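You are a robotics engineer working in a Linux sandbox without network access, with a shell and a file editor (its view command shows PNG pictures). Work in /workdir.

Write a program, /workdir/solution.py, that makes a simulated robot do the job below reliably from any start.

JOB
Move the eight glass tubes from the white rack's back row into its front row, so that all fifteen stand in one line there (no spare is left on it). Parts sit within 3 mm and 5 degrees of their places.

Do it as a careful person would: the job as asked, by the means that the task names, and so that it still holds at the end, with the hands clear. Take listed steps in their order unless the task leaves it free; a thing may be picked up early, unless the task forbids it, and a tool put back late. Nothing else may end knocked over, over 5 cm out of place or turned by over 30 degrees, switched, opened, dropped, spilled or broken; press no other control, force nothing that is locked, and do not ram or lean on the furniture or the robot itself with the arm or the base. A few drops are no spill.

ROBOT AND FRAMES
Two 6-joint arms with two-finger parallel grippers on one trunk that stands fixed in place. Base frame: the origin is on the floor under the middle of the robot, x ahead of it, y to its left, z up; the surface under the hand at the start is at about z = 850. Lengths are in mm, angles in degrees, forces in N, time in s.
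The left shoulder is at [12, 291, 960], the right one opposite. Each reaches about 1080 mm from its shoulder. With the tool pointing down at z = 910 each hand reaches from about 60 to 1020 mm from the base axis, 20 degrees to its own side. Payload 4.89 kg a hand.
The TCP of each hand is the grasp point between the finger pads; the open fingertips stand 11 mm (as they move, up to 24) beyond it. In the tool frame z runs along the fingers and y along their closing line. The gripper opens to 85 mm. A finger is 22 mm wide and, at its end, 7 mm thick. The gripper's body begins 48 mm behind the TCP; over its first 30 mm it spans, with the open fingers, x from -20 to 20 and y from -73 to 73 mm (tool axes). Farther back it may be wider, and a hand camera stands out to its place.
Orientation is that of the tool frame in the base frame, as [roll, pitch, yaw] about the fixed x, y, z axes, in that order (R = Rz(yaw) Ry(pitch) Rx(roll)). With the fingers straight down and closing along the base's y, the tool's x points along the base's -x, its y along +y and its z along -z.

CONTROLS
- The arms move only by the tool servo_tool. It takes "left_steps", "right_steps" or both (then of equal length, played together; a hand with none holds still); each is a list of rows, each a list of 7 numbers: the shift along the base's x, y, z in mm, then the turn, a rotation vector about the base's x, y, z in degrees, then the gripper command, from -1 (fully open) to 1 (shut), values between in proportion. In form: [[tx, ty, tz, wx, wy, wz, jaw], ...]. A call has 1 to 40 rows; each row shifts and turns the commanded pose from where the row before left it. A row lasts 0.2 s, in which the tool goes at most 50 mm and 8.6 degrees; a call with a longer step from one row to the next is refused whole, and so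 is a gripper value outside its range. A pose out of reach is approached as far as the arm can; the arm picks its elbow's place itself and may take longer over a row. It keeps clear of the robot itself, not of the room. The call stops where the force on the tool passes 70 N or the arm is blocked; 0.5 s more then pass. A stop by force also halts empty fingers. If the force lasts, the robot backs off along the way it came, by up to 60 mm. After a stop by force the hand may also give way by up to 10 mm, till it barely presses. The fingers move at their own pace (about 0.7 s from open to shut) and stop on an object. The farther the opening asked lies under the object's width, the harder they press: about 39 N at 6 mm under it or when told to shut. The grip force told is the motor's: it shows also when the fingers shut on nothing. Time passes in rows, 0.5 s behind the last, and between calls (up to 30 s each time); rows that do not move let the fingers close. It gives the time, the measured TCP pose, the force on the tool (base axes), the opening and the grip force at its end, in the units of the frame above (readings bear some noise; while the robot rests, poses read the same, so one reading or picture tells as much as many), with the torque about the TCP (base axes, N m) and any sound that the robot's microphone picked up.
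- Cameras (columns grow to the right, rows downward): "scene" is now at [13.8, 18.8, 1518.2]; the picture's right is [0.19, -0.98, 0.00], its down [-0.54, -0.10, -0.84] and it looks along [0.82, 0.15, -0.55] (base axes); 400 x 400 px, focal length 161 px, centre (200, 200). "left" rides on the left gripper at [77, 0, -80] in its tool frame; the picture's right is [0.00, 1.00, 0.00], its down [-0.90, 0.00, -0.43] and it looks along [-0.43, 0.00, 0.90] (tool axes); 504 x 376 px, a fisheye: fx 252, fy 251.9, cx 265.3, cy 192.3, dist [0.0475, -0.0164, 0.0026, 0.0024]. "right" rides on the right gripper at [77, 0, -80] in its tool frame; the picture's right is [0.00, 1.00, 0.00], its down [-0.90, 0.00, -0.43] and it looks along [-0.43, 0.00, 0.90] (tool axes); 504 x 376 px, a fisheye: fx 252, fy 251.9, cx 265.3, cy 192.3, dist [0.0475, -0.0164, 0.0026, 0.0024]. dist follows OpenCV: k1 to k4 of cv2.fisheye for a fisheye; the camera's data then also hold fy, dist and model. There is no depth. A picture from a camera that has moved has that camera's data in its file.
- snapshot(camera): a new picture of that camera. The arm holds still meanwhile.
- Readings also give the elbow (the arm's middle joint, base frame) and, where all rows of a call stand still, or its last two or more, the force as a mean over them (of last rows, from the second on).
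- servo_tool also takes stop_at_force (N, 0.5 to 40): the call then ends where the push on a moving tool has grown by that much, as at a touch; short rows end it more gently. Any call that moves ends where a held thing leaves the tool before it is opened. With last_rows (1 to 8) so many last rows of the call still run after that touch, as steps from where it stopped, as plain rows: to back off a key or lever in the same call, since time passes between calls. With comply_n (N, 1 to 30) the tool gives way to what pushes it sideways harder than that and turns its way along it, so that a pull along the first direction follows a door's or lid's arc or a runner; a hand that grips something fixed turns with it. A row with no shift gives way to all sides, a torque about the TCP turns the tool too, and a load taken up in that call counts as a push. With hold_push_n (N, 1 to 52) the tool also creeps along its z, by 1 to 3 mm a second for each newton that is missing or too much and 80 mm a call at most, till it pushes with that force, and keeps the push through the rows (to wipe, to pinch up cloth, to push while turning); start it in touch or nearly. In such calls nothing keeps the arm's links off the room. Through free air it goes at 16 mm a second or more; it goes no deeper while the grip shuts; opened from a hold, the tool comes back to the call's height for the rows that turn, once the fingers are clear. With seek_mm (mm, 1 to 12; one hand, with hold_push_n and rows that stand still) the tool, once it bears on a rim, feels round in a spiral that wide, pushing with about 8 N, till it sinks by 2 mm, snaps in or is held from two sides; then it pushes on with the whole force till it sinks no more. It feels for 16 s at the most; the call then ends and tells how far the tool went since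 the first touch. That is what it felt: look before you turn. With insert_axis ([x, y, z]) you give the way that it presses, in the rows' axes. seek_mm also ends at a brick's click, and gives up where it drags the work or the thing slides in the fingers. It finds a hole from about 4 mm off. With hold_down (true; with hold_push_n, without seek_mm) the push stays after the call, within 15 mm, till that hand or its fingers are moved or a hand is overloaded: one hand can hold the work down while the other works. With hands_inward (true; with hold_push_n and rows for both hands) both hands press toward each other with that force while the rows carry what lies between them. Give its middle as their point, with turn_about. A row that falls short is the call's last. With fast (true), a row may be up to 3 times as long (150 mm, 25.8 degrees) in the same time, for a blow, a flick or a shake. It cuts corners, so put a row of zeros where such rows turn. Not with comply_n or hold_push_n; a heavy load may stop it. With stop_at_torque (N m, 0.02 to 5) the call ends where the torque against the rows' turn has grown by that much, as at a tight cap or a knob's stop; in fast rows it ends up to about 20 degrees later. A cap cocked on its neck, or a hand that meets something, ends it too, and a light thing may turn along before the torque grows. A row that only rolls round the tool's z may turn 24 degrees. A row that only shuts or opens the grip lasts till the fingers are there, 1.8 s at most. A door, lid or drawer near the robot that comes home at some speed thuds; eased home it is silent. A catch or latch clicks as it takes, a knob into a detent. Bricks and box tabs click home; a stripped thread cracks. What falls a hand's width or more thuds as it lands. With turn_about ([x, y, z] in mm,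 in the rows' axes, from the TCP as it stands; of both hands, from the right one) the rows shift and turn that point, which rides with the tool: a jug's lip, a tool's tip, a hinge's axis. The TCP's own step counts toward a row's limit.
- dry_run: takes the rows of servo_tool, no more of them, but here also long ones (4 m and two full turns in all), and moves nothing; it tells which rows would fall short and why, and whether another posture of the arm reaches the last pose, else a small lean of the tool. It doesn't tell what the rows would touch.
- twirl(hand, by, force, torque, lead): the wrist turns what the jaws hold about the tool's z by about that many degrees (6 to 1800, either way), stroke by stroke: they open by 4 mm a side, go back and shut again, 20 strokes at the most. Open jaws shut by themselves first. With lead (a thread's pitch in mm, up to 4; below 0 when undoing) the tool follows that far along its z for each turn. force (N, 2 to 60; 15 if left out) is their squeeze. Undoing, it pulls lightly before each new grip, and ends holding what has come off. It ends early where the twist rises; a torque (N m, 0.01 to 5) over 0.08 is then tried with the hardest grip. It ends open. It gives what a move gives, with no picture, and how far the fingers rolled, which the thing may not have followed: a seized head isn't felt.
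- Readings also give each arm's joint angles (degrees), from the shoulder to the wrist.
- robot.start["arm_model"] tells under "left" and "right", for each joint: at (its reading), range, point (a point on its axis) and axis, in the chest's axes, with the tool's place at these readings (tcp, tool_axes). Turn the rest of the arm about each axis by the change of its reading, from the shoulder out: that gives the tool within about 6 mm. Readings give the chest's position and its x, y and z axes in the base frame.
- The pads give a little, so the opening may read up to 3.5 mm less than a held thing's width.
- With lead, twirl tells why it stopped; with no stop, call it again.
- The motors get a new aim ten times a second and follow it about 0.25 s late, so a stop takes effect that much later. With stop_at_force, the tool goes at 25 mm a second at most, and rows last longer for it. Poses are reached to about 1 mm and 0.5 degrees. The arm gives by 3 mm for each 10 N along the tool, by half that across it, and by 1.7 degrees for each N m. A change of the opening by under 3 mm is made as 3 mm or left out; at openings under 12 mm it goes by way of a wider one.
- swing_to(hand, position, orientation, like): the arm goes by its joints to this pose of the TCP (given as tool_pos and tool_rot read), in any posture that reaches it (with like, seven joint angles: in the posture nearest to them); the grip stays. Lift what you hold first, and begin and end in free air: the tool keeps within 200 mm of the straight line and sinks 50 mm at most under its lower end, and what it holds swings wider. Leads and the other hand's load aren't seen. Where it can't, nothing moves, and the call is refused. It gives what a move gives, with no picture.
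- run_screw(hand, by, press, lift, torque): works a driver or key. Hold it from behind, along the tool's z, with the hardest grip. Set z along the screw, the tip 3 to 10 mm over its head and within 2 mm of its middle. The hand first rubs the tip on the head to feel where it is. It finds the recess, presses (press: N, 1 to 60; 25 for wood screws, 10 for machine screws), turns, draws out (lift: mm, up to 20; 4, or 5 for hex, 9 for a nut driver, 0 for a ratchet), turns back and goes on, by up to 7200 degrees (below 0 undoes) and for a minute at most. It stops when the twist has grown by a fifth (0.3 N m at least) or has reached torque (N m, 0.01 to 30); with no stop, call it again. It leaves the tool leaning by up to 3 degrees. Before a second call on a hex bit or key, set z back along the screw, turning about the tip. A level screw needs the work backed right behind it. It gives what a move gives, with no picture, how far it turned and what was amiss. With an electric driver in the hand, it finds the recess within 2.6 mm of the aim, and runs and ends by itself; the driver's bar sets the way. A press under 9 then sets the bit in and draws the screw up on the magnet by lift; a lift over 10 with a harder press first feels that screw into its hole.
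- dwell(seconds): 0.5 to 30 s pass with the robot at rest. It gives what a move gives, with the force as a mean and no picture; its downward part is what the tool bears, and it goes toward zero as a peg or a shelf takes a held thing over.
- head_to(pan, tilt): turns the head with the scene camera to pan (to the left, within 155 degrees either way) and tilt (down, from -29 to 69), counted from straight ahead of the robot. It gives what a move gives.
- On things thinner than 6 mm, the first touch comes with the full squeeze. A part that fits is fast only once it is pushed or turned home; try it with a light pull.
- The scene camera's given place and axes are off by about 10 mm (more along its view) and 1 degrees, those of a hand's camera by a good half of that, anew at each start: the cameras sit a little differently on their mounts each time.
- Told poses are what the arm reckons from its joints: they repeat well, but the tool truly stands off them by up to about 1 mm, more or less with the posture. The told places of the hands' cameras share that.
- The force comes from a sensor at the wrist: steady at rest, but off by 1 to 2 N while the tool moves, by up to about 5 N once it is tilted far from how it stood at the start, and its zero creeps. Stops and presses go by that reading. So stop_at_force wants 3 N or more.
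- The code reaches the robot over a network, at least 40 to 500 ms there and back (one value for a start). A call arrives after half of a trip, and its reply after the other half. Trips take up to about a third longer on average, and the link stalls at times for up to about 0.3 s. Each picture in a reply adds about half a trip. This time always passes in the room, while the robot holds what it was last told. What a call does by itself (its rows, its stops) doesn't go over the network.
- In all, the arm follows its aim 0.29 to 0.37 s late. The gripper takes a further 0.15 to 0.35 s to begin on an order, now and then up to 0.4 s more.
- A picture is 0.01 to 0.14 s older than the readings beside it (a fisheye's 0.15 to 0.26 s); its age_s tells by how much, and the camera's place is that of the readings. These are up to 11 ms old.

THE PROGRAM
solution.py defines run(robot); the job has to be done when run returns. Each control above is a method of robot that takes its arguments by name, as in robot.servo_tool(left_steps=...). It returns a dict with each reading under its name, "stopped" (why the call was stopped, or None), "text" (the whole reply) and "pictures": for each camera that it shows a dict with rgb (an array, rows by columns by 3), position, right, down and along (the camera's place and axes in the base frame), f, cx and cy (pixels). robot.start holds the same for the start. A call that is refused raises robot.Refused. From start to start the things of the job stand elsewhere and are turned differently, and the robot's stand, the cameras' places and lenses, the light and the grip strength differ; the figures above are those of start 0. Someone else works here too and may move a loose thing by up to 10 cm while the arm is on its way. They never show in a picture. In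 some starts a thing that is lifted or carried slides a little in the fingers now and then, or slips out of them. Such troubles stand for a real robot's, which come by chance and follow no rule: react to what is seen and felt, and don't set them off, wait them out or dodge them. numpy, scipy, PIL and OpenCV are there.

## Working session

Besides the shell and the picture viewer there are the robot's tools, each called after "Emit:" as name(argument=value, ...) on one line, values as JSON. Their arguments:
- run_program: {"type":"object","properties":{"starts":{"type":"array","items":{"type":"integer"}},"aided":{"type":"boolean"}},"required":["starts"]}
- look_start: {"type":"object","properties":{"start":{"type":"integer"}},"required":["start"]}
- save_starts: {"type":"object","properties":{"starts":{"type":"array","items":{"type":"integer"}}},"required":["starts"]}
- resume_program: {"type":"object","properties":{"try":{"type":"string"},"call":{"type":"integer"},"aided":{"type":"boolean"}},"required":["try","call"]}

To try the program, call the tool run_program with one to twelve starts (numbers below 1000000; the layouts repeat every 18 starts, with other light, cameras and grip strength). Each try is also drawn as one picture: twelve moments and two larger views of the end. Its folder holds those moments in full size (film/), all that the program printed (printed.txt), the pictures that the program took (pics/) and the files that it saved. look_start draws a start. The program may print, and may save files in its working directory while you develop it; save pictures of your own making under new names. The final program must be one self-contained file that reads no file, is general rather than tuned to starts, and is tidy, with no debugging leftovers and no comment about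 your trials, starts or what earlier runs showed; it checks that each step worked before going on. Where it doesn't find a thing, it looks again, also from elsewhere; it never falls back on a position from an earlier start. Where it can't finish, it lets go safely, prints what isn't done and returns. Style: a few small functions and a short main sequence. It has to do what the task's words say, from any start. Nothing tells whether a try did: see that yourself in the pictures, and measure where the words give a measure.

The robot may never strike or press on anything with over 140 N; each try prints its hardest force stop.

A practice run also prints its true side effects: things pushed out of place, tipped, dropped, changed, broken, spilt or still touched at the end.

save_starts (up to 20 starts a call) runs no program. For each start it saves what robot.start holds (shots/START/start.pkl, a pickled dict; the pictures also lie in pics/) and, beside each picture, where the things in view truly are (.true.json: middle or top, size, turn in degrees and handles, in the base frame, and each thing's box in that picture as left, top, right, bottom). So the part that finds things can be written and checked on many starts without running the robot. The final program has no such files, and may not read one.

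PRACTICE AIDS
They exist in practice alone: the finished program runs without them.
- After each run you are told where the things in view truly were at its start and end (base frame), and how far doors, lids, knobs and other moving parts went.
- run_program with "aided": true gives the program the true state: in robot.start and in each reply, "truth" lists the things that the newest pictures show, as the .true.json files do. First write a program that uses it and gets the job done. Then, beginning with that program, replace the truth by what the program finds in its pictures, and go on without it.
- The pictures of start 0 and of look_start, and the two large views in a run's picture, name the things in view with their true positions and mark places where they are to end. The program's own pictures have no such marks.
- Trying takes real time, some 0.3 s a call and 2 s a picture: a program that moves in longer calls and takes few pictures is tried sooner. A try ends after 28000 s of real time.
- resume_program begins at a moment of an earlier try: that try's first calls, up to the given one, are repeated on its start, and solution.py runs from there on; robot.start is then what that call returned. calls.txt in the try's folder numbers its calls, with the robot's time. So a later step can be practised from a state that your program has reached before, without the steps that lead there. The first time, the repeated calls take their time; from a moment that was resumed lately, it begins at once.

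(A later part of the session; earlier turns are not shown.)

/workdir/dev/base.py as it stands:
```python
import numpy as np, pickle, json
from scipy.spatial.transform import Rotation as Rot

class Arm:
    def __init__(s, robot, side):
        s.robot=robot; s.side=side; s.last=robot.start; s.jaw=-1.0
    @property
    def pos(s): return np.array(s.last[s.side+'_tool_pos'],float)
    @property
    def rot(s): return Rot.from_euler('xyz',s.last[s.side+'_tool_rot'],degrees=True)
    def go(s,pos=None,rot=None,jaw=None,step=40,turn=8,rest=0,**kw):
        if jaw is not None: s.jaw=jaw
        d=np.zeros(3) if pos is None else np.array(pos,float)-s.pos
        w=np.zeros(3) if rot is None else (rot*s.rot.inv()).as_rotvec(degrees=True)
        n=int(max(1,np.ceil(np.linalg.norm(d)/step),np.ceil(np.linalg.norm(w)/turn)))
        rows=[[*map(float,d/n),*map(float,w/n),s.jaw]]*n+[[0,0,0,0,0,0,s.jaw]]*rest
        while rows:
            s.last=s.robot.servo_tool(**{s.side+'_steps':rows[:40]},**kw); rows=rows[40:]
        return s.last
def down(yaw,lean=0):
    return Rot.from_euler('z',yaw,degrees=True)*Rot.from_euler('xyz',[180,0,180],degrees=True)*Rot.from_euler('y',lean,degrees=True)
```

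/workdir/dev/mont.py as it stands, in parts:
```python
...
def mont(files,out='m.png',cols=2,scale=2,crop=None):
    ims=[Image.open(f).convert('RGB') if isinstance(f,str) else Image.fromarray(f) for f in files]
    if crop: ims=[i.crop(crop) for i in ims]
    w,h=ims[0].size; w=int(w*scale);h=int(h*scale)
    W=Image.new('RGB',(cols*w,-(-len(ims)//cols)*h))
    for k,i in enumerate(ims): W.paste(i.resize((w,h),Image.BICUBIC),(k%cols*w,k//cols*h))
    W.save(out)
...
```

View /workdir/m.png

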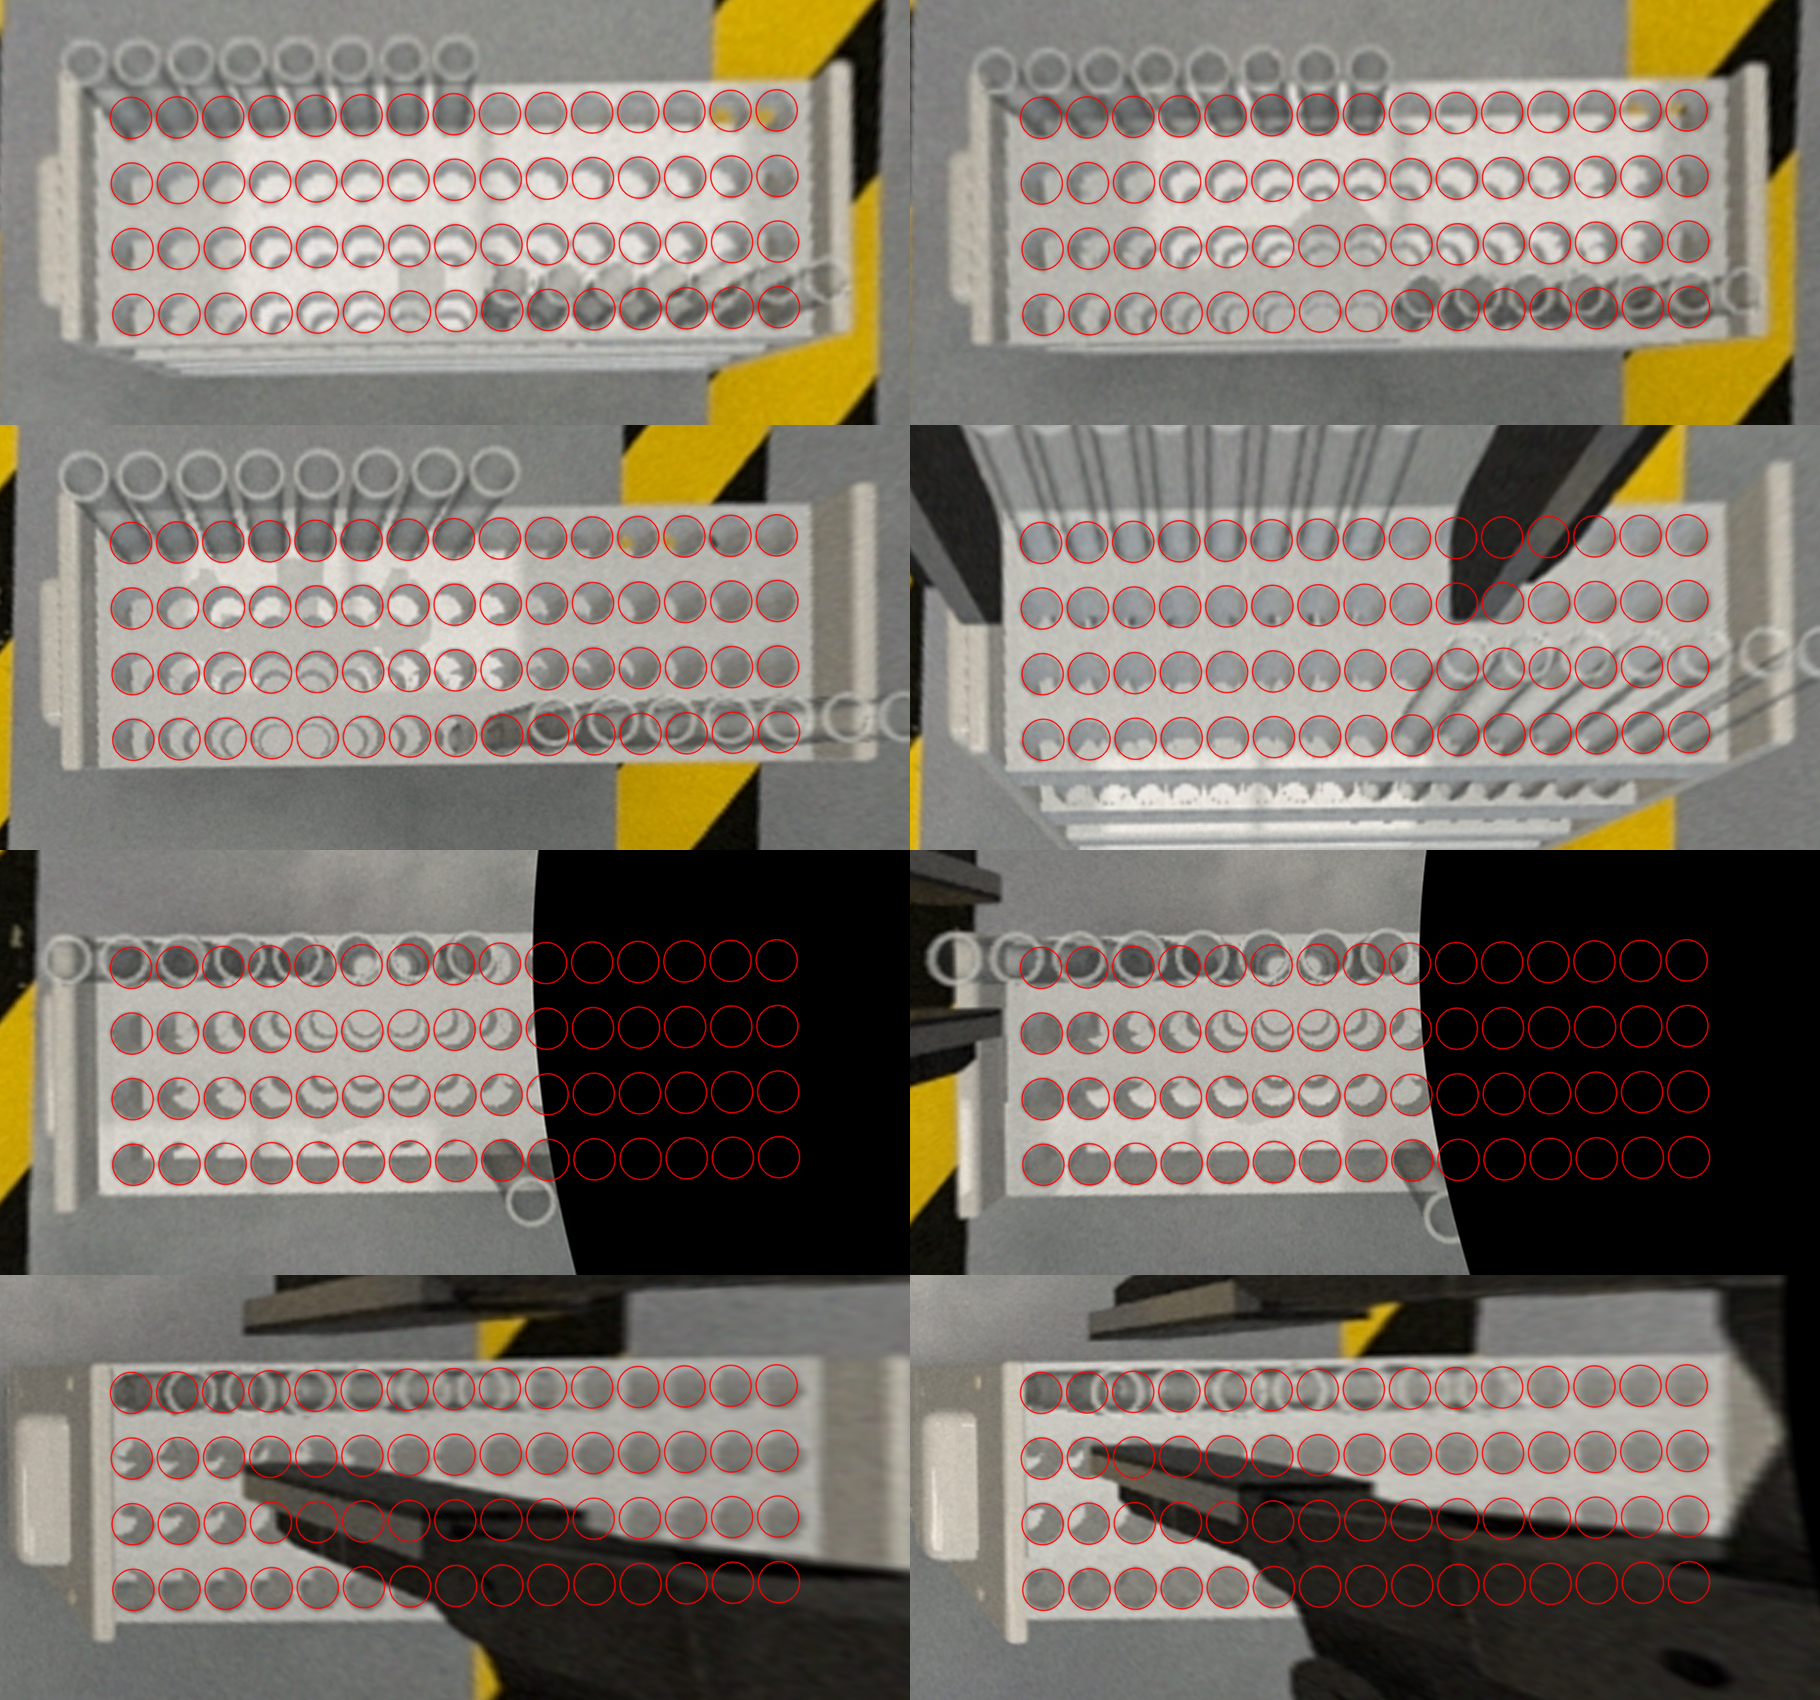

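```bash
cd /workdir; cat dev/base.py > solution.py; cat >> solution.py <<'E'
def tubes(r): return [t for t in r['truth'] if 'glass' in t['name']]
def reach(pos,rot):
    W=np.array(pos)-242*rot.as_matrix()[:,2]-[60,420,960]
    rad=np.sqrt(W[0]**2+W[1]**2-134**2); az=np.arctan2(W[1],W[0])+np.arctan2(134,rad)
    z=rot.as_matrix()[:,2]; t=np.arctan2(z[0]*np.cos(az)+z[1]*np.sin(az),-z[2])
    return np.hypot(rad-100*np.cos(t),W[2]-100*np.sin(t))
def run(robot):
    T=[t['centre'] for t in tubes(robot.start) if t['centre'][2]>930]
    xb=max(t[0] for t in T)
    back=[t[1] for t in T if t[0]>xb-10]
    y0=round((max(back)-6.3)/50+0.45)*50+6.3 if len(back)<8 else round((max(back)-6.3)/50)*50+6.3
    R=Arm(robot,'right'); L=Arm(robot,'left')
    log=[]
    def snap(cam,tag):
        r=robot.snapshot(camera=cam); r['tag']=tag; r['state']={k:v for k,v in L.last.items() if k not in('pictures','truth')}; log.append(r); return r
    def say(tag,r):
        held=[(t['centre'],t['tilt']) for t in tubes(r) if t['centre'][2]>939 or t['tilt']>2]
        print(tag,r['t'],r['stopped'],r['left_tool_pos'],r['left_wrist_force'],r['left_gripper_width'],r['left_finger_force'],held,[l for l in r['text'].split('\n') if 'sound' in l.lower() or 'hear' in l])
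    R.go([450,-300,1150])
    L.go([xb-100,y0-100,1130],rest=1); r=snap('left','survey')
    T=[t['centre'] for t in tubes(r) if t['centre'][2]>930]; print(T)
    y0=round((max(t[1] for t in T)-6.3)/50)*50+6.3
    for lean in range(20,51,5):
        rot=down(-90,-lean); z=rot.as_matrix()[:,2]
        if reach(np.array([xb,y0-106.4,1045])-24*z,rot)<800: break
    print('lean',lean,xb,y0)
    over=9.5-11*np.cos(np.radians(lean))
    def tcp(x,y,zt): return np.array([x,y-over,zt])-24*z
    L.go(tcp(xb-60,y0,1060),rot,jaw=0.4,rest=1); snap('left','cal')
    print(robot.dry_run(left_steps=[[200,-200,0,0,0,0,0.4]]))
    R.go([xb-65-130,y0-60,1010],down(0,-45),rest=1); snap('right','obs')
    for k in range(8):
        ys=y0-15.2*k; yd=y0-15.2*(7-k); zt=973
        L.go(tcp(xb,ys,1010),rot,jaw=0.4); L.go(tcp(xb,ys,1005),rot,rest=1); r=snap('left','above')
        print([t['centre'] for t in tubes(r) if t['centre'][2]>930])
        say('down',L.go(tcp(xb,ys,zt),rot,step=10,rest=1))
        say('grip',L.go(jaw=1,rest=3))
        if k in(0,7): snap('left','gripped'); snap('right','gripped')
        say('lift',L.go(L.pos+[0,0,78],step=15,rest=1))
        snap('left','lifted')
        say('over',L.go(tcp(xb-65,yd,zt+78),rot,step=20,rest=1))
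        snap('left','over'); r=snap('right','over'); print([(t['centre'],t['tilt']) for t in tubes(r) if t['centre'][2]>939])
        say('in',L.go(tcp(xb-65,yd,zt+1),rot,step=4,stop_at_force=4))
        say('open',L.go(jaw=0.4,rest=3))
        L.go(tcp(xb-65,yd,1010),rot,step=15)
    L.go(tcp(xb-65,yd+50,1060),rot,rest=1); snap('left','end'); snap('right','end')
    pickle.dump(log,open('log.pkl','wb'))
E
```

```text
(no output)
```

Emit:
run_program(starts=[6], aided=true)

```text
start 6: the program ran to its end; ended at 172 s after 119 calls; force stops 0; side effects: none; picture: runs/004_start6/film.png
truly, at the start (base frame, mm): glass test tube middle [747.0, 106.0, 937.0], turned -90.0 degrees; glass test tube middle [747.0, 91.0, 937.0], turned -90.0 degrees; glass test tube middle [747.0, 76.0, 937.0], turned -90.0 degrees; glass test tube middle [747.0, 61.0, 937.0], turned -90.0 degrees; glass test tube middle [747.0, 46.0, 937.0], turned -90.0 degrees; glass test tube middle [747.0, 30.0, 937.0], turned -90.0 degrees; glass test tube middle [747.0, 15.0, 937.0], turned -90.0 degrees; glass test tube middle [747.0, 0.0, 937.0], turned -90.0 degrees; glass test tube middle [682.0, -15.0, 937.0], turned -90.0 degrees; glass test tube middle [682.0, -31.0, 937.0], turned -90.0 degrees; glass test tube middle [682.0, -46.0, 937.0], turned -90.0 degrees; glass test tube middle [682.0, -61.0, 937.0], turned -90.0 degrees; glass test tube middle [682.0, -76.0, 937.0], turned -90.0 degrees; glass test tube middle [682.0, -92.0, 937.0], turned -90.0 degrees; glass test tube middle [682.0, -106.0, 937.0], turned -90.0 degrees; glass test tube middle [765.0, 498.0, 905.0], turned -114.0 degrees
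truly, at the end (base frame, mm): glass test tube middle [678.0, 9.0, 937.0], turned -58.0 degrees; glass test tube middle [677.0, 23.0, 937.0], turned -53.0 degrees; glass test tube middle [730.0, 40.0, 959.0], turned -81.0 degrees; glass test tube middle [676.0, 39.0, 937.0], turned -90.0 degrees; glass test tube middle [677.0, 54.0, 937.0], turned -49.0 degrees; glass test tube middle [676.0, 69.0, 937.0], turned -89.0 degrees; glass test tube middle [676.0, 85.0, 937.0], turned -73.0 degrees; glass test tube middle [593.0, 191.0, 856.0], turned 5.0 degrees; glass test tube middle [678.0, -22.0, 937.0], turned -89.0 degrees; glass test tube middle [679.0, -37.0, 937.0], turned -89.0 degrees; glass test tube middle [677.0, -52.0, 937.0], turned -89.0 degrees; glass test tube middle [679.0, -67.0, 937.0], turned -89.0 degrees; glass test tube middle [678.0, -83.0, 937.0], turned -89.0 degrees; glass test tube middle [678.0, -98.0, 937.0], turned -89.0 degrees; glass test tube middle [680.0, -113.0, 937.0], turned -89.0 degrees; glass test tube middle [765.0, 498.0, 905.0], turned -114.0 degrees
.0, 38.0, 937.0], 3), ([746.0, 7.0, 1015.0], 1)] []
over 140.7 None [682.3, 100.3, 1073.1] [-1.1, -1.9, 0.1] 11.6 22.9 [([680.0, 22.0, 937.0], 3), ([735.0, 38.0, 959.0], 90), ([681.0, 38.0, 937.0], 3), ([681.0, 68.0, 937.0], 3), ([681.0, 83.0, 1015.0], 1)] []
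[([735.0, 38.0, 959.0], 90), ([681.0, 83.0, 1015.0], 1)]
in 146.3 None [682.7, 100.3, 997.5] [-1.1, -1.4, 0.3] 11.6 22.8 [([680.0, 22.0, 937.0], 3), ([735.0, 37.0, 959.0], 90), ([681.0, 38.0, 937.0], 3), ([681.0, 68.0, 937.0], 3)] []
open 148.5 None [682.8, 100.3, 997.5] [-1.1, -1.6, 0.3] 26.0 0.0 [([680.0, 22.0, 937.0], 3), ([735.0, 37.0, 959.0], 90), ([681.0, 38.0, 937.0], 3), ([681.0, 68.0, 937.0], 3)] []
[[681.0, 8.0, 937.0], [680.0, 22.0, 937.0], [735.0, 37.0, 959.0], [681.0, 38.0, 937.0], [681.0, 52.0, 937.0], [681.0, 68.0, 937.0], [682.0, 83.0, 937.0], [746.0, -9.0, 937.0], [680.0, -23.0, 937.0], [681.0, -39.0, 937.0], [679.0, -54.0, 937.0], [680.0, -68.0, 937.0], [679.0, -84.0, 937.0], [679.0, -99.0, 937.0], [680.0, -115.0, 937.0]]
down 155.1 None [746.9, 9.8, 995.7] [-0.8, -1.9, 0.0] 26.0 0.0 [([680.0, 22.0, 937.0], 3), ([735.0, 37.0, 959.0], 90), ([681.0, 38.0, 937.0], 3), ([681.0, 68.0, 937.0], 3)] []
grip 157.4 None [746.9, 9.9, 995.7] [-0.9, -1.9, 0.0] 11.6 22.9 [([680.0, 22.0, 937.0], 3), ([735.0, 37.0, 959.0], 90), ([681.0, 38.0, 937.0], 3), ([681.0, 68.0, 937.0], 3)] []
lift 160.4 None [746.9, 10.0, 1074.0] [-0.6, -1.4, -0.5] 11.6 22.9 [([680.0, 22.0, 937.0], 3), ([735.0, 37.0, 959.0], 90), ([681.0, 38.0, 937.0], 3), ([681.0, 68.0, 937.0], 3), ([746.0, -9.0, 1016.0], 1)] []
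over 163.3 None [682.2, 115.0, 1073.3] [0.0, -2.0, -0.3] 11.6 23.2 [([677.0, 23.0, 937.0], 3), ([731.0, 40.0, 959.0], 90), ([677.0, 39.0, 937.0], 3), ([676.0, 69.0, 937.0], 3), ([676.0, 85.0, 937.0], 3), ([685.0, 91.0, 1015.0], 8)] []
[([731.0, 40.0, 959.0], 90), ([685.0, 91.0, 1015.0], 8)]
in 165.9 stopped in row 6 (left hand): the force on the tool changed by as much as was asked; the commanded pose now lies on the row's line, as far along as the tool got [682.4, 114.8, 1060.5] [-0.9, -1.6, 1.2] 11.6 22.5 [([677.0, 23.0, 937.0], 3), ([730.0, 40.0, 959.0], 90), ([676.0, 39.0, 937.0], 3), ([676.0, 69.0, 937.0], 3), ([676.0, 85.0, 937.0], 3), ([685.0, 91.0, 1003.0], 8)] []
open 168.1 None [682.3, 114.9, 1060.5] [-0.7, -1.5, 0.1] 26.0 0.1 [([677.0, 23.0, 937.0], 3), ([730.0, 40.0, 959.0], 90), ([676.0, 39.0, 937.0], 3), ([676.0, 69.0, 937.0], 3), ([676.0, 85.0, 937.0], 3), ([594.0, 191.0, 856.0], 90)] ['heard: thud']
```

```bash
cd /workdir; cut -c1-330 runs/004_start6/printed.txt
```

```text
[[747.0, 106.0, 937.0], [747.0, 91.0, 937.0], [747.0, 76.0, 937.0], [747.0, 61.0, 937.0], [747.0, 46.0, 937.0], [747.0, 30.0, 937.0], [747.0, 15.0, 937.0], [747.0, 0.0, 937.0], [682.0, -15.0, 937.0], [682.0, -31.0, 937.0], [682.0, -46.0, 937.0], [682.0, -61.0, 937.0], [682.0, -76.0, 937.0], [682.0, -92.0, 937.0], [682.0, -106.0,
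lean 20 747.0 106.3
{'stopped': None, 'text': 'left hand would fall short: row 1 (row 1: joint 3 at its end (1 is at the shoulder); short by 78.0 mm and 0.0 degrees; no clear posture reaches the last pose from here)', 'left hand would fall short': 'row 1 (row 1: joint 3 at its end (1 is at the shoulder); short by 78.0 mm and 0.0 degrees; no clear p
[[747.0, 106.0, 937.0], [747.0, 91.0, 937.0], [747.0, 76.0, 937.0], [747.0, 61.0, 937.0], [747.0, 46.0, 937.0], [747.0, 30.0, 937.0], [747.0, 15.0, 937.0], [747.0, 0.0, 937.0], [682.0, -15.0, 937.0], [682.0, -31.0, 937.0], [682.0, -46.0, 937.0], [682.0, -61.0, 937.0], [682.0, -76.0, 937.0], [682.0, -92.0, 937.0], [682.0, -106.0,
down 17.2 None [746.7, 115.5, 995.0] [-0.8, -1.8, 0.3] 25.2 0.0 [] []
grip 19.5 None [746.7, 115.4, 995.0] [-0.7, -1.6, 0.2] 11.6 23.0 [] []
lift 22.6 None [746.3, 115.3, 1072.6] [-1.1, -1.4, -0.2] 11.6 22.8 [([746.0, 107.0, 1015.0], 0)] []
over 25.5 None [682.4, 9.1, 1073.4] [-0.8, -1.2, 0.2] 11.6 23.4 [([681.0, 3.0, 1016.0], 3)] []
[([682.0, 3.0, 1016.0], 3)]
in 28.1 stopped in row 6 (left hand): the force on the tool changed by as much as was asked; the commanded pose now lies on the row's line, as far along as the tool got [682.5, 9.2, 1060.2] [-1.1, -1.5, 1.5] 11.6 22.4 [([682.0, 3.0, 1003.0], 3)] []
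open 30.2 None [682.5, 9.2, 1060.2] [-1.0, -1.5, 0.4] 26.0 0.0 [([678.0, -7.0, 990.0], 29)] []
[[678.0, -7.0, 990.0], [747.0, 89.0, 937.0], [747.0, 74.0, 937.0], [747.0, 59.0, 937.0], [747.0, 44.0, 937.0], [747.0, 28.0, 937.0], [747.0, 14.0, 937.0], [747.0, -2.0, 937.0], [682.0, -17.0, 937.0], [682.0, -32.0, 937.0], [682.0, -48.0, 937.0], [682.0, -62.0, 937.0], [682.0, -77.0, 937.0], [682.0, -93.0, 937.0], [682.0, -108.0,
down 36.6 None [747.3, 100.2, 995.5] [-0.8, -1.5, 0.5] 26.0 0.0 [([678.0, -7.0, 990.0], 29)] []
grip 38.8 None [747.3, 100.2, 995.6] [-0.8, -1.4, 0.6] 12.0 22.8 [([678.0, -7.0, 990.0], 29)] []
lift 41.0 None [747.1, 100.4, 1073.2] [-0.6, -1.4, -0.1] 12.0 23.2 [([678.0, -7.0, 990.0], 29), ([747.0, 89.0, 1015.0], 2)] []
over 43.7 None [682.3, 24.8, 1074.1] [-0.5, -0.8, 0.1] 12.0 22.7 [([678.0, -8.0, 990.0], 32), ([682.0, 14.0, 1016.0], 3)] []
[([678.0, -8.0, 990.0], 32), ([682.0, 14.0, 1016.0], 3)]
in 46.4 stopped in row 6 (left hand): the force on the tool changed by as much as was asked; the commanded pose now lies on the row's line, as far along as the tool got [681.5, 24.9, 1059.5] [-0.5, -1.6, 0.1] 12.0 22.2 [([677.0, 0.0, 991.0], 20), ([681.0, 18.0, 1002.0], 9)] []
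open 48.5 None [681.5, 24.8, 1059.6] [-0.6, -1.5, 0.5] 25.2 0.0 [([677.0, 0.0, 991.0], 20)] []
[[677.0, 0.0, 991.0], [681.0, 30.0, 937.0], [747.0, 74.0, 937.0], [747.0, 59.0, 937.0], [747.0, 44.0, 937.0], [747.0, 28.0, 937.0], [747.0, 14.0, 937.0], [747.0, -2.0, 937.0], [682.0, -17.0, 937.0], [682.0, -32.0, 937.0], [682.0, -48.0, 937.0], [682.0, -62.0, 937.0], [682.0, -77.0, 937.0], [682.0, -93.0, 937.0], [682.0, -108.0, 
down 55.0 None [746.9, 85.4, 994.9] [-0.7, -1.5, 0.1] 25.2 0.1 [([677.0, 0.0, 991.0], 20)] []
grip 57.3 None [746.9, 85.3, 995.3] [-0.5, -1.6, 0.5] 11.6 23.1 [([677.0, 0.0, 991.0], 20)] []
lift 59.6 None [746.8, 85.5, 1073.6] [-0.8, -1.6, -0.3] 11.6 23.0 [([677.0, 0.0, 991.0], 20), ([746.0, 74.0, 1016.0], 1)] []
over 61.9 None [682.7, 39.7, 1073.8] [0.3, -0.1, -0.4] 11.6 22.4 [([671.0, -3.0, 991.0], 20), ([675.0, 26.0, 937.0], 3), ([683.0, 29.0, 1016.0], 2)] []
[([671.0, -3.0, 991.0], 20), ([683.0, 28.0, 1016.0], 2)]
in 64.5 stopped in row 6 (left hand): the force on the tool changed by as much as was asked; the commanded pose now lies on the row's line, as far along as the tool got [682.7, 39.3, 1060.8] [-0.2, -1.5, 1.0] 11.6 23.2 [([671.0, -3.0, 991.0], 19), ([674.0, 25.0, 937.0], 3), ([683.0, 28.0, 1003.0], 2)] []
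open 66.6 None [681.8, 38.8, 1060.9] [-0.7, -1.4, 0.3] 26.0 0.0 [([671.0, -3.0, 991.0], 19), ([674.0, 25.0, 937.0], 3), ([683.0, 28.0, 1003.0], 2)] []
[[670.0, -3.0, 991.0], [674.0, 25.0, 937.0], [721.0, 33.0, 983.0], [737.0, 58.0, 937.0], [738.0, 43.0, 937.0], [740.0, 27.0, 937.0], [739.0, 13.0, 937.0], [739.0, -3.0, 937.0], [677.0, -20.0, 937.0], [676.0, -35.0, 937.0], [676.0, -50.0, 937.0], [677.0, -65.0, 937.0], [677.0, -80.0, 937.0], [678.0, -96.0, 937.0], [678.0, -111.0,
down 72.9 None [746.5, 69.8, 995.4] [-0.7, -1.3, -0.2] 26.0 0.1 [([723.0, 33.0, 983.0], 57)] []
grip 75.0 None [746.4, 69.7, 995.8] [-0.9, -1.6, 0.6] 11.6 23.0 [([680.0, 27.0, 937.0], 3), ([727.0, 33.0, 983.0], 57)] []
lift 77.3 None [746.1, 69.7, 1073.7] [-0.6, -1.6, -0.3] 11.6 22.4 [([680.0, 27.0, 937.0], 3), ([727.0, 33.0, 983.0], 57), ([745.0, 58.0, 1016.0], 1)] []
over 79.7 None [682.9, 54.3, 1073.6] [-0.7, -1.5, 0.1] 11.6 22.4 [([680.0, 27.0, 937.0], 3), ([727.0, 33.0, 983.0], 57), ([681.0, 42.0, 1015.0], 1)] []
[([727.0, 33.0, 983.0], 57), ([681.0, 42.0, 1015.0], 1)]
in 85.3 None [682.4, 54.1, 995.6] [-1.2, -1.8, 0.5] 11.6 22.6 [([680.0, 27.0, 937.0], 3), ([728.0, 33.0, 983.0], 57)] []
open 87.5 None [682.4, 54.1, 995.7] [-0.8, -1.6, 0.3] 26.0 0.1 [([680.0, 27.0, 937.0], 3), ([728.0, 33.0, 983.0], 57)] []
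[[681.0, 12.0, 937.0], [680.0, 27.0, 937.0], [726.0, 34.0, 982.0], [680.0, 42.0, 937.0], [746.0, 43.0, 937.0], [746.0, 27.0, 937.0], [746.0, 11.0, 937.0], [746.0, -4.0, 937.0], [680.0, -19.0, 937.0], [681.0, -34.0, 937.0], [680.0, -50.0, 937.0], [680.0, -65.0, 937.0], [680.0, -80.0, 937.0], [680.0, -95.0, 937.0], [682.0, -110.0,
down 93.9 None [747.6, 54.2, 995.1] [-0.9, -1.6, 0.5] 26.0 0.1 [([681.0, 23.0, 937.0], 3), ([726.0, 30.0, 981.0], 59), ([681.0, 39.0, 937.0], 3), ([746.0, 38.0, 937.0], 3), ([746.0, 22.0, 937.0], 3)] []
grip 96.1 None [747.6, 54.1, 995.2] [-1.0, -1.4, 0.4] 11.6 23.1 [([681.0, 23.0, 937.0], 3), ([726.0, 30.0, 982.0], 59), ([681.0, 39.0, 937.0], 3), ([746.0, 22.0, 937.0], 3)] []
lift 98.4 None [747.2, 54.4, 1073.0] [-0.7, -1.4, -0.2] 11.6 23.3 [([681.0, 23.0, 937.0], 3), ([725.0, 28.0, 983.0], 57), ([681.0, 39.0, 937.0], 3), ([746.0, 38.0, 1015.0], 2), ([746.0, 22.0, 937.0], 3)] []
over 100.7 None [682.3, 69.5, 1073.7] [-0.5, -1.5, -0.1] 11.6 23.0 [([681.0, 23.0, 937.0], 3), ([735.0, 38.0, 959.0], 90), ([681.0, 39.0, 937.0], 3), ([681.0, 53.0, 1016.0], 2), ([746.0, 22.0, 937.0], 3)] []
[([735.0, 38.0, 959.0], 90), ([681.0, 53.0, 1016.0], 2)]
in 103.6 stopped in row 7 (left hand): the force on the tool changed by as much as was asked; the commanded pose now lies on the row's line, as far along as the tool got [682.4, 69.6, 1054.6] [-0.8, -1.3, 1.6] 11.6 22.7 [([681.0, 23.0, 937.0], 3), ([735.0, 38.0, 959.0], 90), ([681.0, 39.0, 937.0], 3), ([681.0, 54.0, 997.0], 1), 
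open 105.8 None [682.4, 69.6, 1054.6] [-0.8, -1.6, 0.3] 26.0 0.0 [([681.0, 23.0, 937.0], 3), ([735.0, 38.0, 959.0], 90), ([681.0, 39.0, 937.0], 3), ([746.0, 22.0, 937.0], 3)] []
[[681.0, 9.0, 937.0], [681.0, 23.0, 937.0], [735.0, 38.0, 959.0], [681.0, 39.0, 937.0], [681.0, 54.0, 937.0], [746.0, 22.0, 937.0], [746.0, 7.0, 937.0], [746.0, -8.0, 937.0], [680.0, -23.0, 937.0], [681.0, -38.0, 937.0], [679.0, -53.0, 937.0], [679.0, -68.0, 937.0], [679.0, -83.0, 937.0], [679.0, -98.0, 937.0], [679.0, -113.0, 9
down 112.0 None [746.8, 39.2, 995.5] [-1.0, -1.6, 0.4] 26.0 0.1 [([681.0, 23.0, 937.0], 3), ([735.0, 38.0, 959.0], 90), ([681.0, 39.0, 937.0], 3), ([746.0, 22.0, 937.0], 3)] []
grip 114.2 None [746.8, 39.2, 995.5] [-0.9, -1.7, 0.2] 11.6 22.8 [([681.0, 23.0, 937.0], 3), ([735.0, 38.0, 959.0], 90), ([681.0, 39.0, 937.0], 3)] []
lift 116.5 None [746.6, 39.2, 1073.8] [-1.2, -1.2, -0.1] 11.6 22.8 [([681.0, 23.0, 937.0], 3), ([735.0, 38.0, 959.0], 90), ([681.0, 39.0, 937.0], 3), ([746.0, 22.0, 1016.0], 2)] []
over 118.8 None [681.4, 85.0, 1073.2] [-0.6, -1.8, -0.2] 11.6 22.8 [([681.0, 23.0, 937.0], 3), ([735.0, 38.0, 959.0], 90), ([681.0, 39.0, 937.0], 3), ([680.0, 68.0, 1015.0], 2)] []
[([735.0, 38.0, 959.0], 90), ([680.0, 68.0, 1015.0], 2)]
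in 124.5 None [681.6, 85.1, 997.8] [-1.2, 0.8, 0.9] 11.6 22.4 [([681.0, 23.0, 937.0], 3), ([735.0, 38.0, 959.0], 90), ([681.0, 38.0, 937.0], 3), ([681.0, 68.0, 940.0], 2)] []
open 126.6 None [681.6, 85.0, 997.8] [-1.0, -1.4, 0.5] 26.0 0.1 [([681.0, 22.0, 937.0], 3), ([735.0, 38.0, 959.0], 90), ([681.0, 38.0, 937.0], 3)] []
[[681.0, 8.0, 937.0], [681.0, 22.0, 937.0], [735.0, 38.0, 959.0], [681.0, 38.0, 937.0], [681.0, 53.0, 937.0], [681.0, 68.0, 937.0], [746.0, 6.0, 937.0], [746.0, -9.0, 937.0], [680.0, -23.0, 937.0], [681.0, -39.0, 937.0], [680.0, -54.0, 937.0], [680.0, -68.0, 937.0], [680.0, -84.0, 937.0], [680.0, -99.0, 937.0], [680.0, -115.0, 9
down 133.3 None [747.0, 23.9, 995.8] [-0.9, -1.6, 0.3] 26.0 0.0 [([681.0, 22.0, 937.0], 3), ([735.0, 38.0, 959.0], 90), ([681.0, 38.0, 937.0], 3)] []
grip 135.6 None [747.0, 23.9, 995.9] [-0.8, -1.6, 0.2] 11.6 22.9 [([681.0, 22.0, 937.0], 3), ([735.0, 38.0, 959.0], 90), ([681.0, 38.0, 937.0], 3)] []
lift 137.9 None [747.0, 24.1, 1073.6] [-0.9, -1.4, -0.2] 11.6 23.3 [([681.0, 22.0, 937.0], 3), ([735.0, 38.0, 959.0], 90), ([681.0, 38.0, 937.0], 3), ([746.0, 7.0, 1015.0], 1)] []
over 140.7 None [682.3, 100.3, 1073.1] [-1.1, -1.9, 0.1] 11.6 22.9 [([680.0, 22.0, 937.0], 3), ([735.0, 38.0, 959.0], 90), ([681.0, 38.0, 937.0], 3), ([681.0, 68.0, 937.0], 3), ([681.0, 83.0, 1015.0], 1)] []
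[([735.0, 38.0, 959.0], 90), ([681.0, 83.0, 1015.0], 1)]
in 146.3 None [682.7, 100.3, 997.5] [-1.1, -1.4, 0.3] 11.6 22.8 [([680.0, 22.0, 937.0], 3), ([735.0, 37.0, 959.0], 90), ([681.0, 38.0, 937.0], 3), ([681.0, 68.0, 937.0], 3)] []
open 148.5 None [682.8, 100.3, 997.5] [-1.1, -1.6, 0.3] 26.0 0.0 [([680.0, 22.0, 937.0], 3), ([735.0, 37.0, 959.0], 90), ([681.0, 38.0, 937.0], 3), ([681.0, 68.0, 937.0], 3)] []
[[681.0, 8.0, 937.0], [680.0, 22.0, 937.0], [735.0, 37.0, 959.0], [681.0, 38.0, 937.0], [681.0, 52.0, 937.0], [681.0, 68.0, 937.0], [682.0, 83.0, 937.0], [746.0, -9.0, 937.0], [680.0, -23.0, 937.0], [681.0, -39.0, 937.0], [679.0, -54.0, 937.0], [680.0, -68.0, 937.0], [679.0, -84.0, 937.0], [679.0, -99.0, 937.0], [680.0, -115.0, 
down 155.1 None [746.9, 9.8, 995.7] [-0.8, -1.9, 0.0] 26.0 0.0 [([680.0, 22.0, 937.0], 3), ([735.0, 37.0, 959.0], 90), ([681.0, 38.0, 937.0], 3), ([681.0, 68.0, 937.0], 3)] []
grip 157.4 None [746.9, 9.9, 995.7] [-0.9, -1.9, 0.0] 11.6 22.9 [([680.0, 22.0, 937.0], 3), ([735.0, 37.0, 959.0], 90), ([681.0, 38.0, 937.0], 3), ([681.0, 68.0, 937.0], 3)] []
lift 160.4 None [746.9, 10.0, 1074.0] [-0.6, -1.4, -0.5] 11.6 22.9 [([680.0, 22.0, 937.0], 3), ([735.0, 37.0, 959.0], 90), ([681.0, 38.0, 937.0], 3), ([681.0, 68.0, 937.0], 3), ([746.0, -9.0, 1016.0], 1)] []
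over 163.3 None [682.2, 115.0, 1073.3] [0.0, -2.0, -0.3] 11.6 23.2 [([677.0, 23.0, 937.0], 3), ([731.0, 40.0, 959.0], 90), ([677.0, 39.0, 937.0], 3), ([676.0, 69.0, 937.0], 3), ([676.0, 85.0, 937.0], 3), ([685.0, 91.0, 1015.0], 8)] []
[([731.0, 40.0, 959.0], 90), ([685.0, 91.0, 1015.0], 8)]
in 165.9 stopped in row 6 (left hand): the force on the tool changed by as much as was asked; the commanded pose now lies on the row's line, as far along as the tool got [682.4, 114.8, 1060.5] [-0.9, -1.6, 1.2] 11.6 22.5 [([677.0, 23.0, 937.0], 3), ([730.0, 40.0, 959.0], 90), ([676.0, 39.0, 937.0], 3), ([676.0, 69.0, 937.0], 3),
open 168.1 None [682.3, 114.9, 1060.5] [-0.7, -1.5, 0.1] 26.0 0.1 [([677.0, 23.0, 937.0], 3), ([730.0, 40.0, 959.0], 90), ([676.0, 39.0, 937.0], 3), ([676.0, 69.0, 937.0], 3), ([676.0, 85.0, 937.0], 3), ([594.0, 191.0, 856.0], 90)] ['heard: thud']
```

View /workdir/runs/004_start6/film.png

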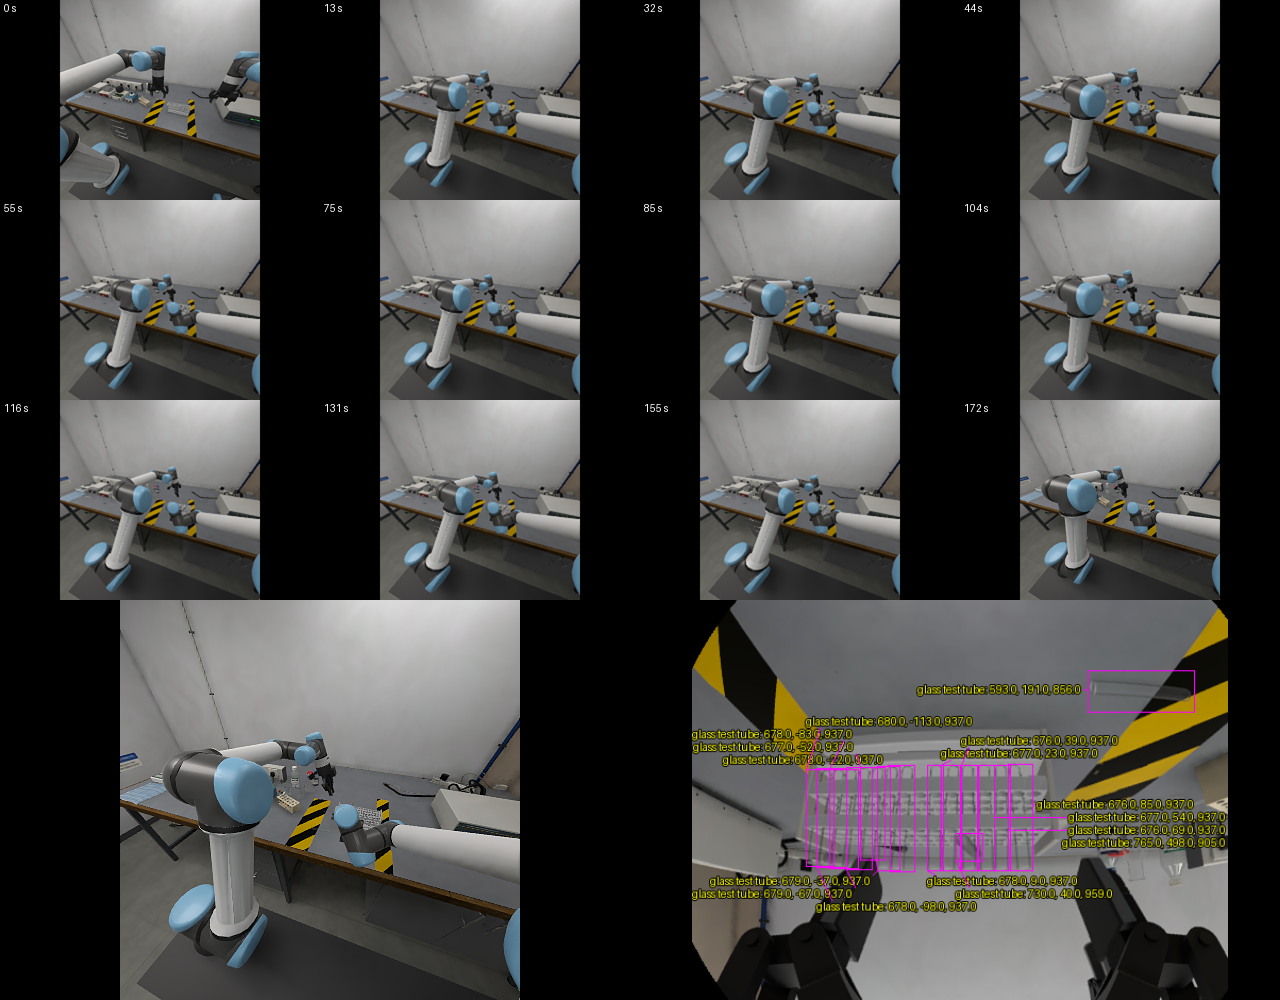

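```bash
cd /workdir; python3 -c "
import sys; sys.path.insert(0,'dev')
from cam import *; from mont import mont
log=pickle.load(open('runs/004_start6/log.pkl','rb'))
print([(i,l['tag'],list(l['pictures'])[0]) for i,l in enumerate(log)])
im=lambda i:list(log[i]['pictures'].values())[0]['rgb']
mont([im(i) for i in (3,4,6,7,5,8)],cols=3,scale=1.3)
mont([im(i) for i in (23,24,32,36)],'m2.png',cols=2,scale=1.9)
"
```

```text
[(0, 'survey', 'left'), (1, 'cal', 'left'), (2, 'obs', 'right'), (3, 'above', 'left'), (4, 'gripped', 'left'), (5, 'gripped', 'right'), (6, 'lifted', 'left'), (7, 'over', 'left'), (8, 'over', 'right'), (9, 'above', 'left'), (10, 'lifted', 'left'), (11, 'over', 'left'), (12, 'over', 'right'), (13, 'above', 'left'), (14, 'lifted', 'left'), (15, 'over', 'left'), (16, 'over', 'right'), (17, 'above', 'left'), (18, 'lifted', 'left'), (19, 'over', 'left'), (20, 'over', 'right'), (21, 'above', 'left'), (22, 'lifted', 'left'), (23, 'over', 'left'), (24, 'over', 'right'), (25, 'above', 'left'), (26, 'lifted', 'left'), (27, 'over', 'left'), (28, 'over', 'right'), (29, 'above', 'left'), (30, 'lifted', 'left'), (31, 'over', 'left'), (32, 'over', 'right'), (33, 'above', 'left'), (34, 'gripped', 'left'), (35, 'gripped', 'right'), (36, 'lifted', 'left'), (37, 'over', 'left'), (38, 'over', 'right'), (39, 'end', 'left'), (40, 'end', 'right')]
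```

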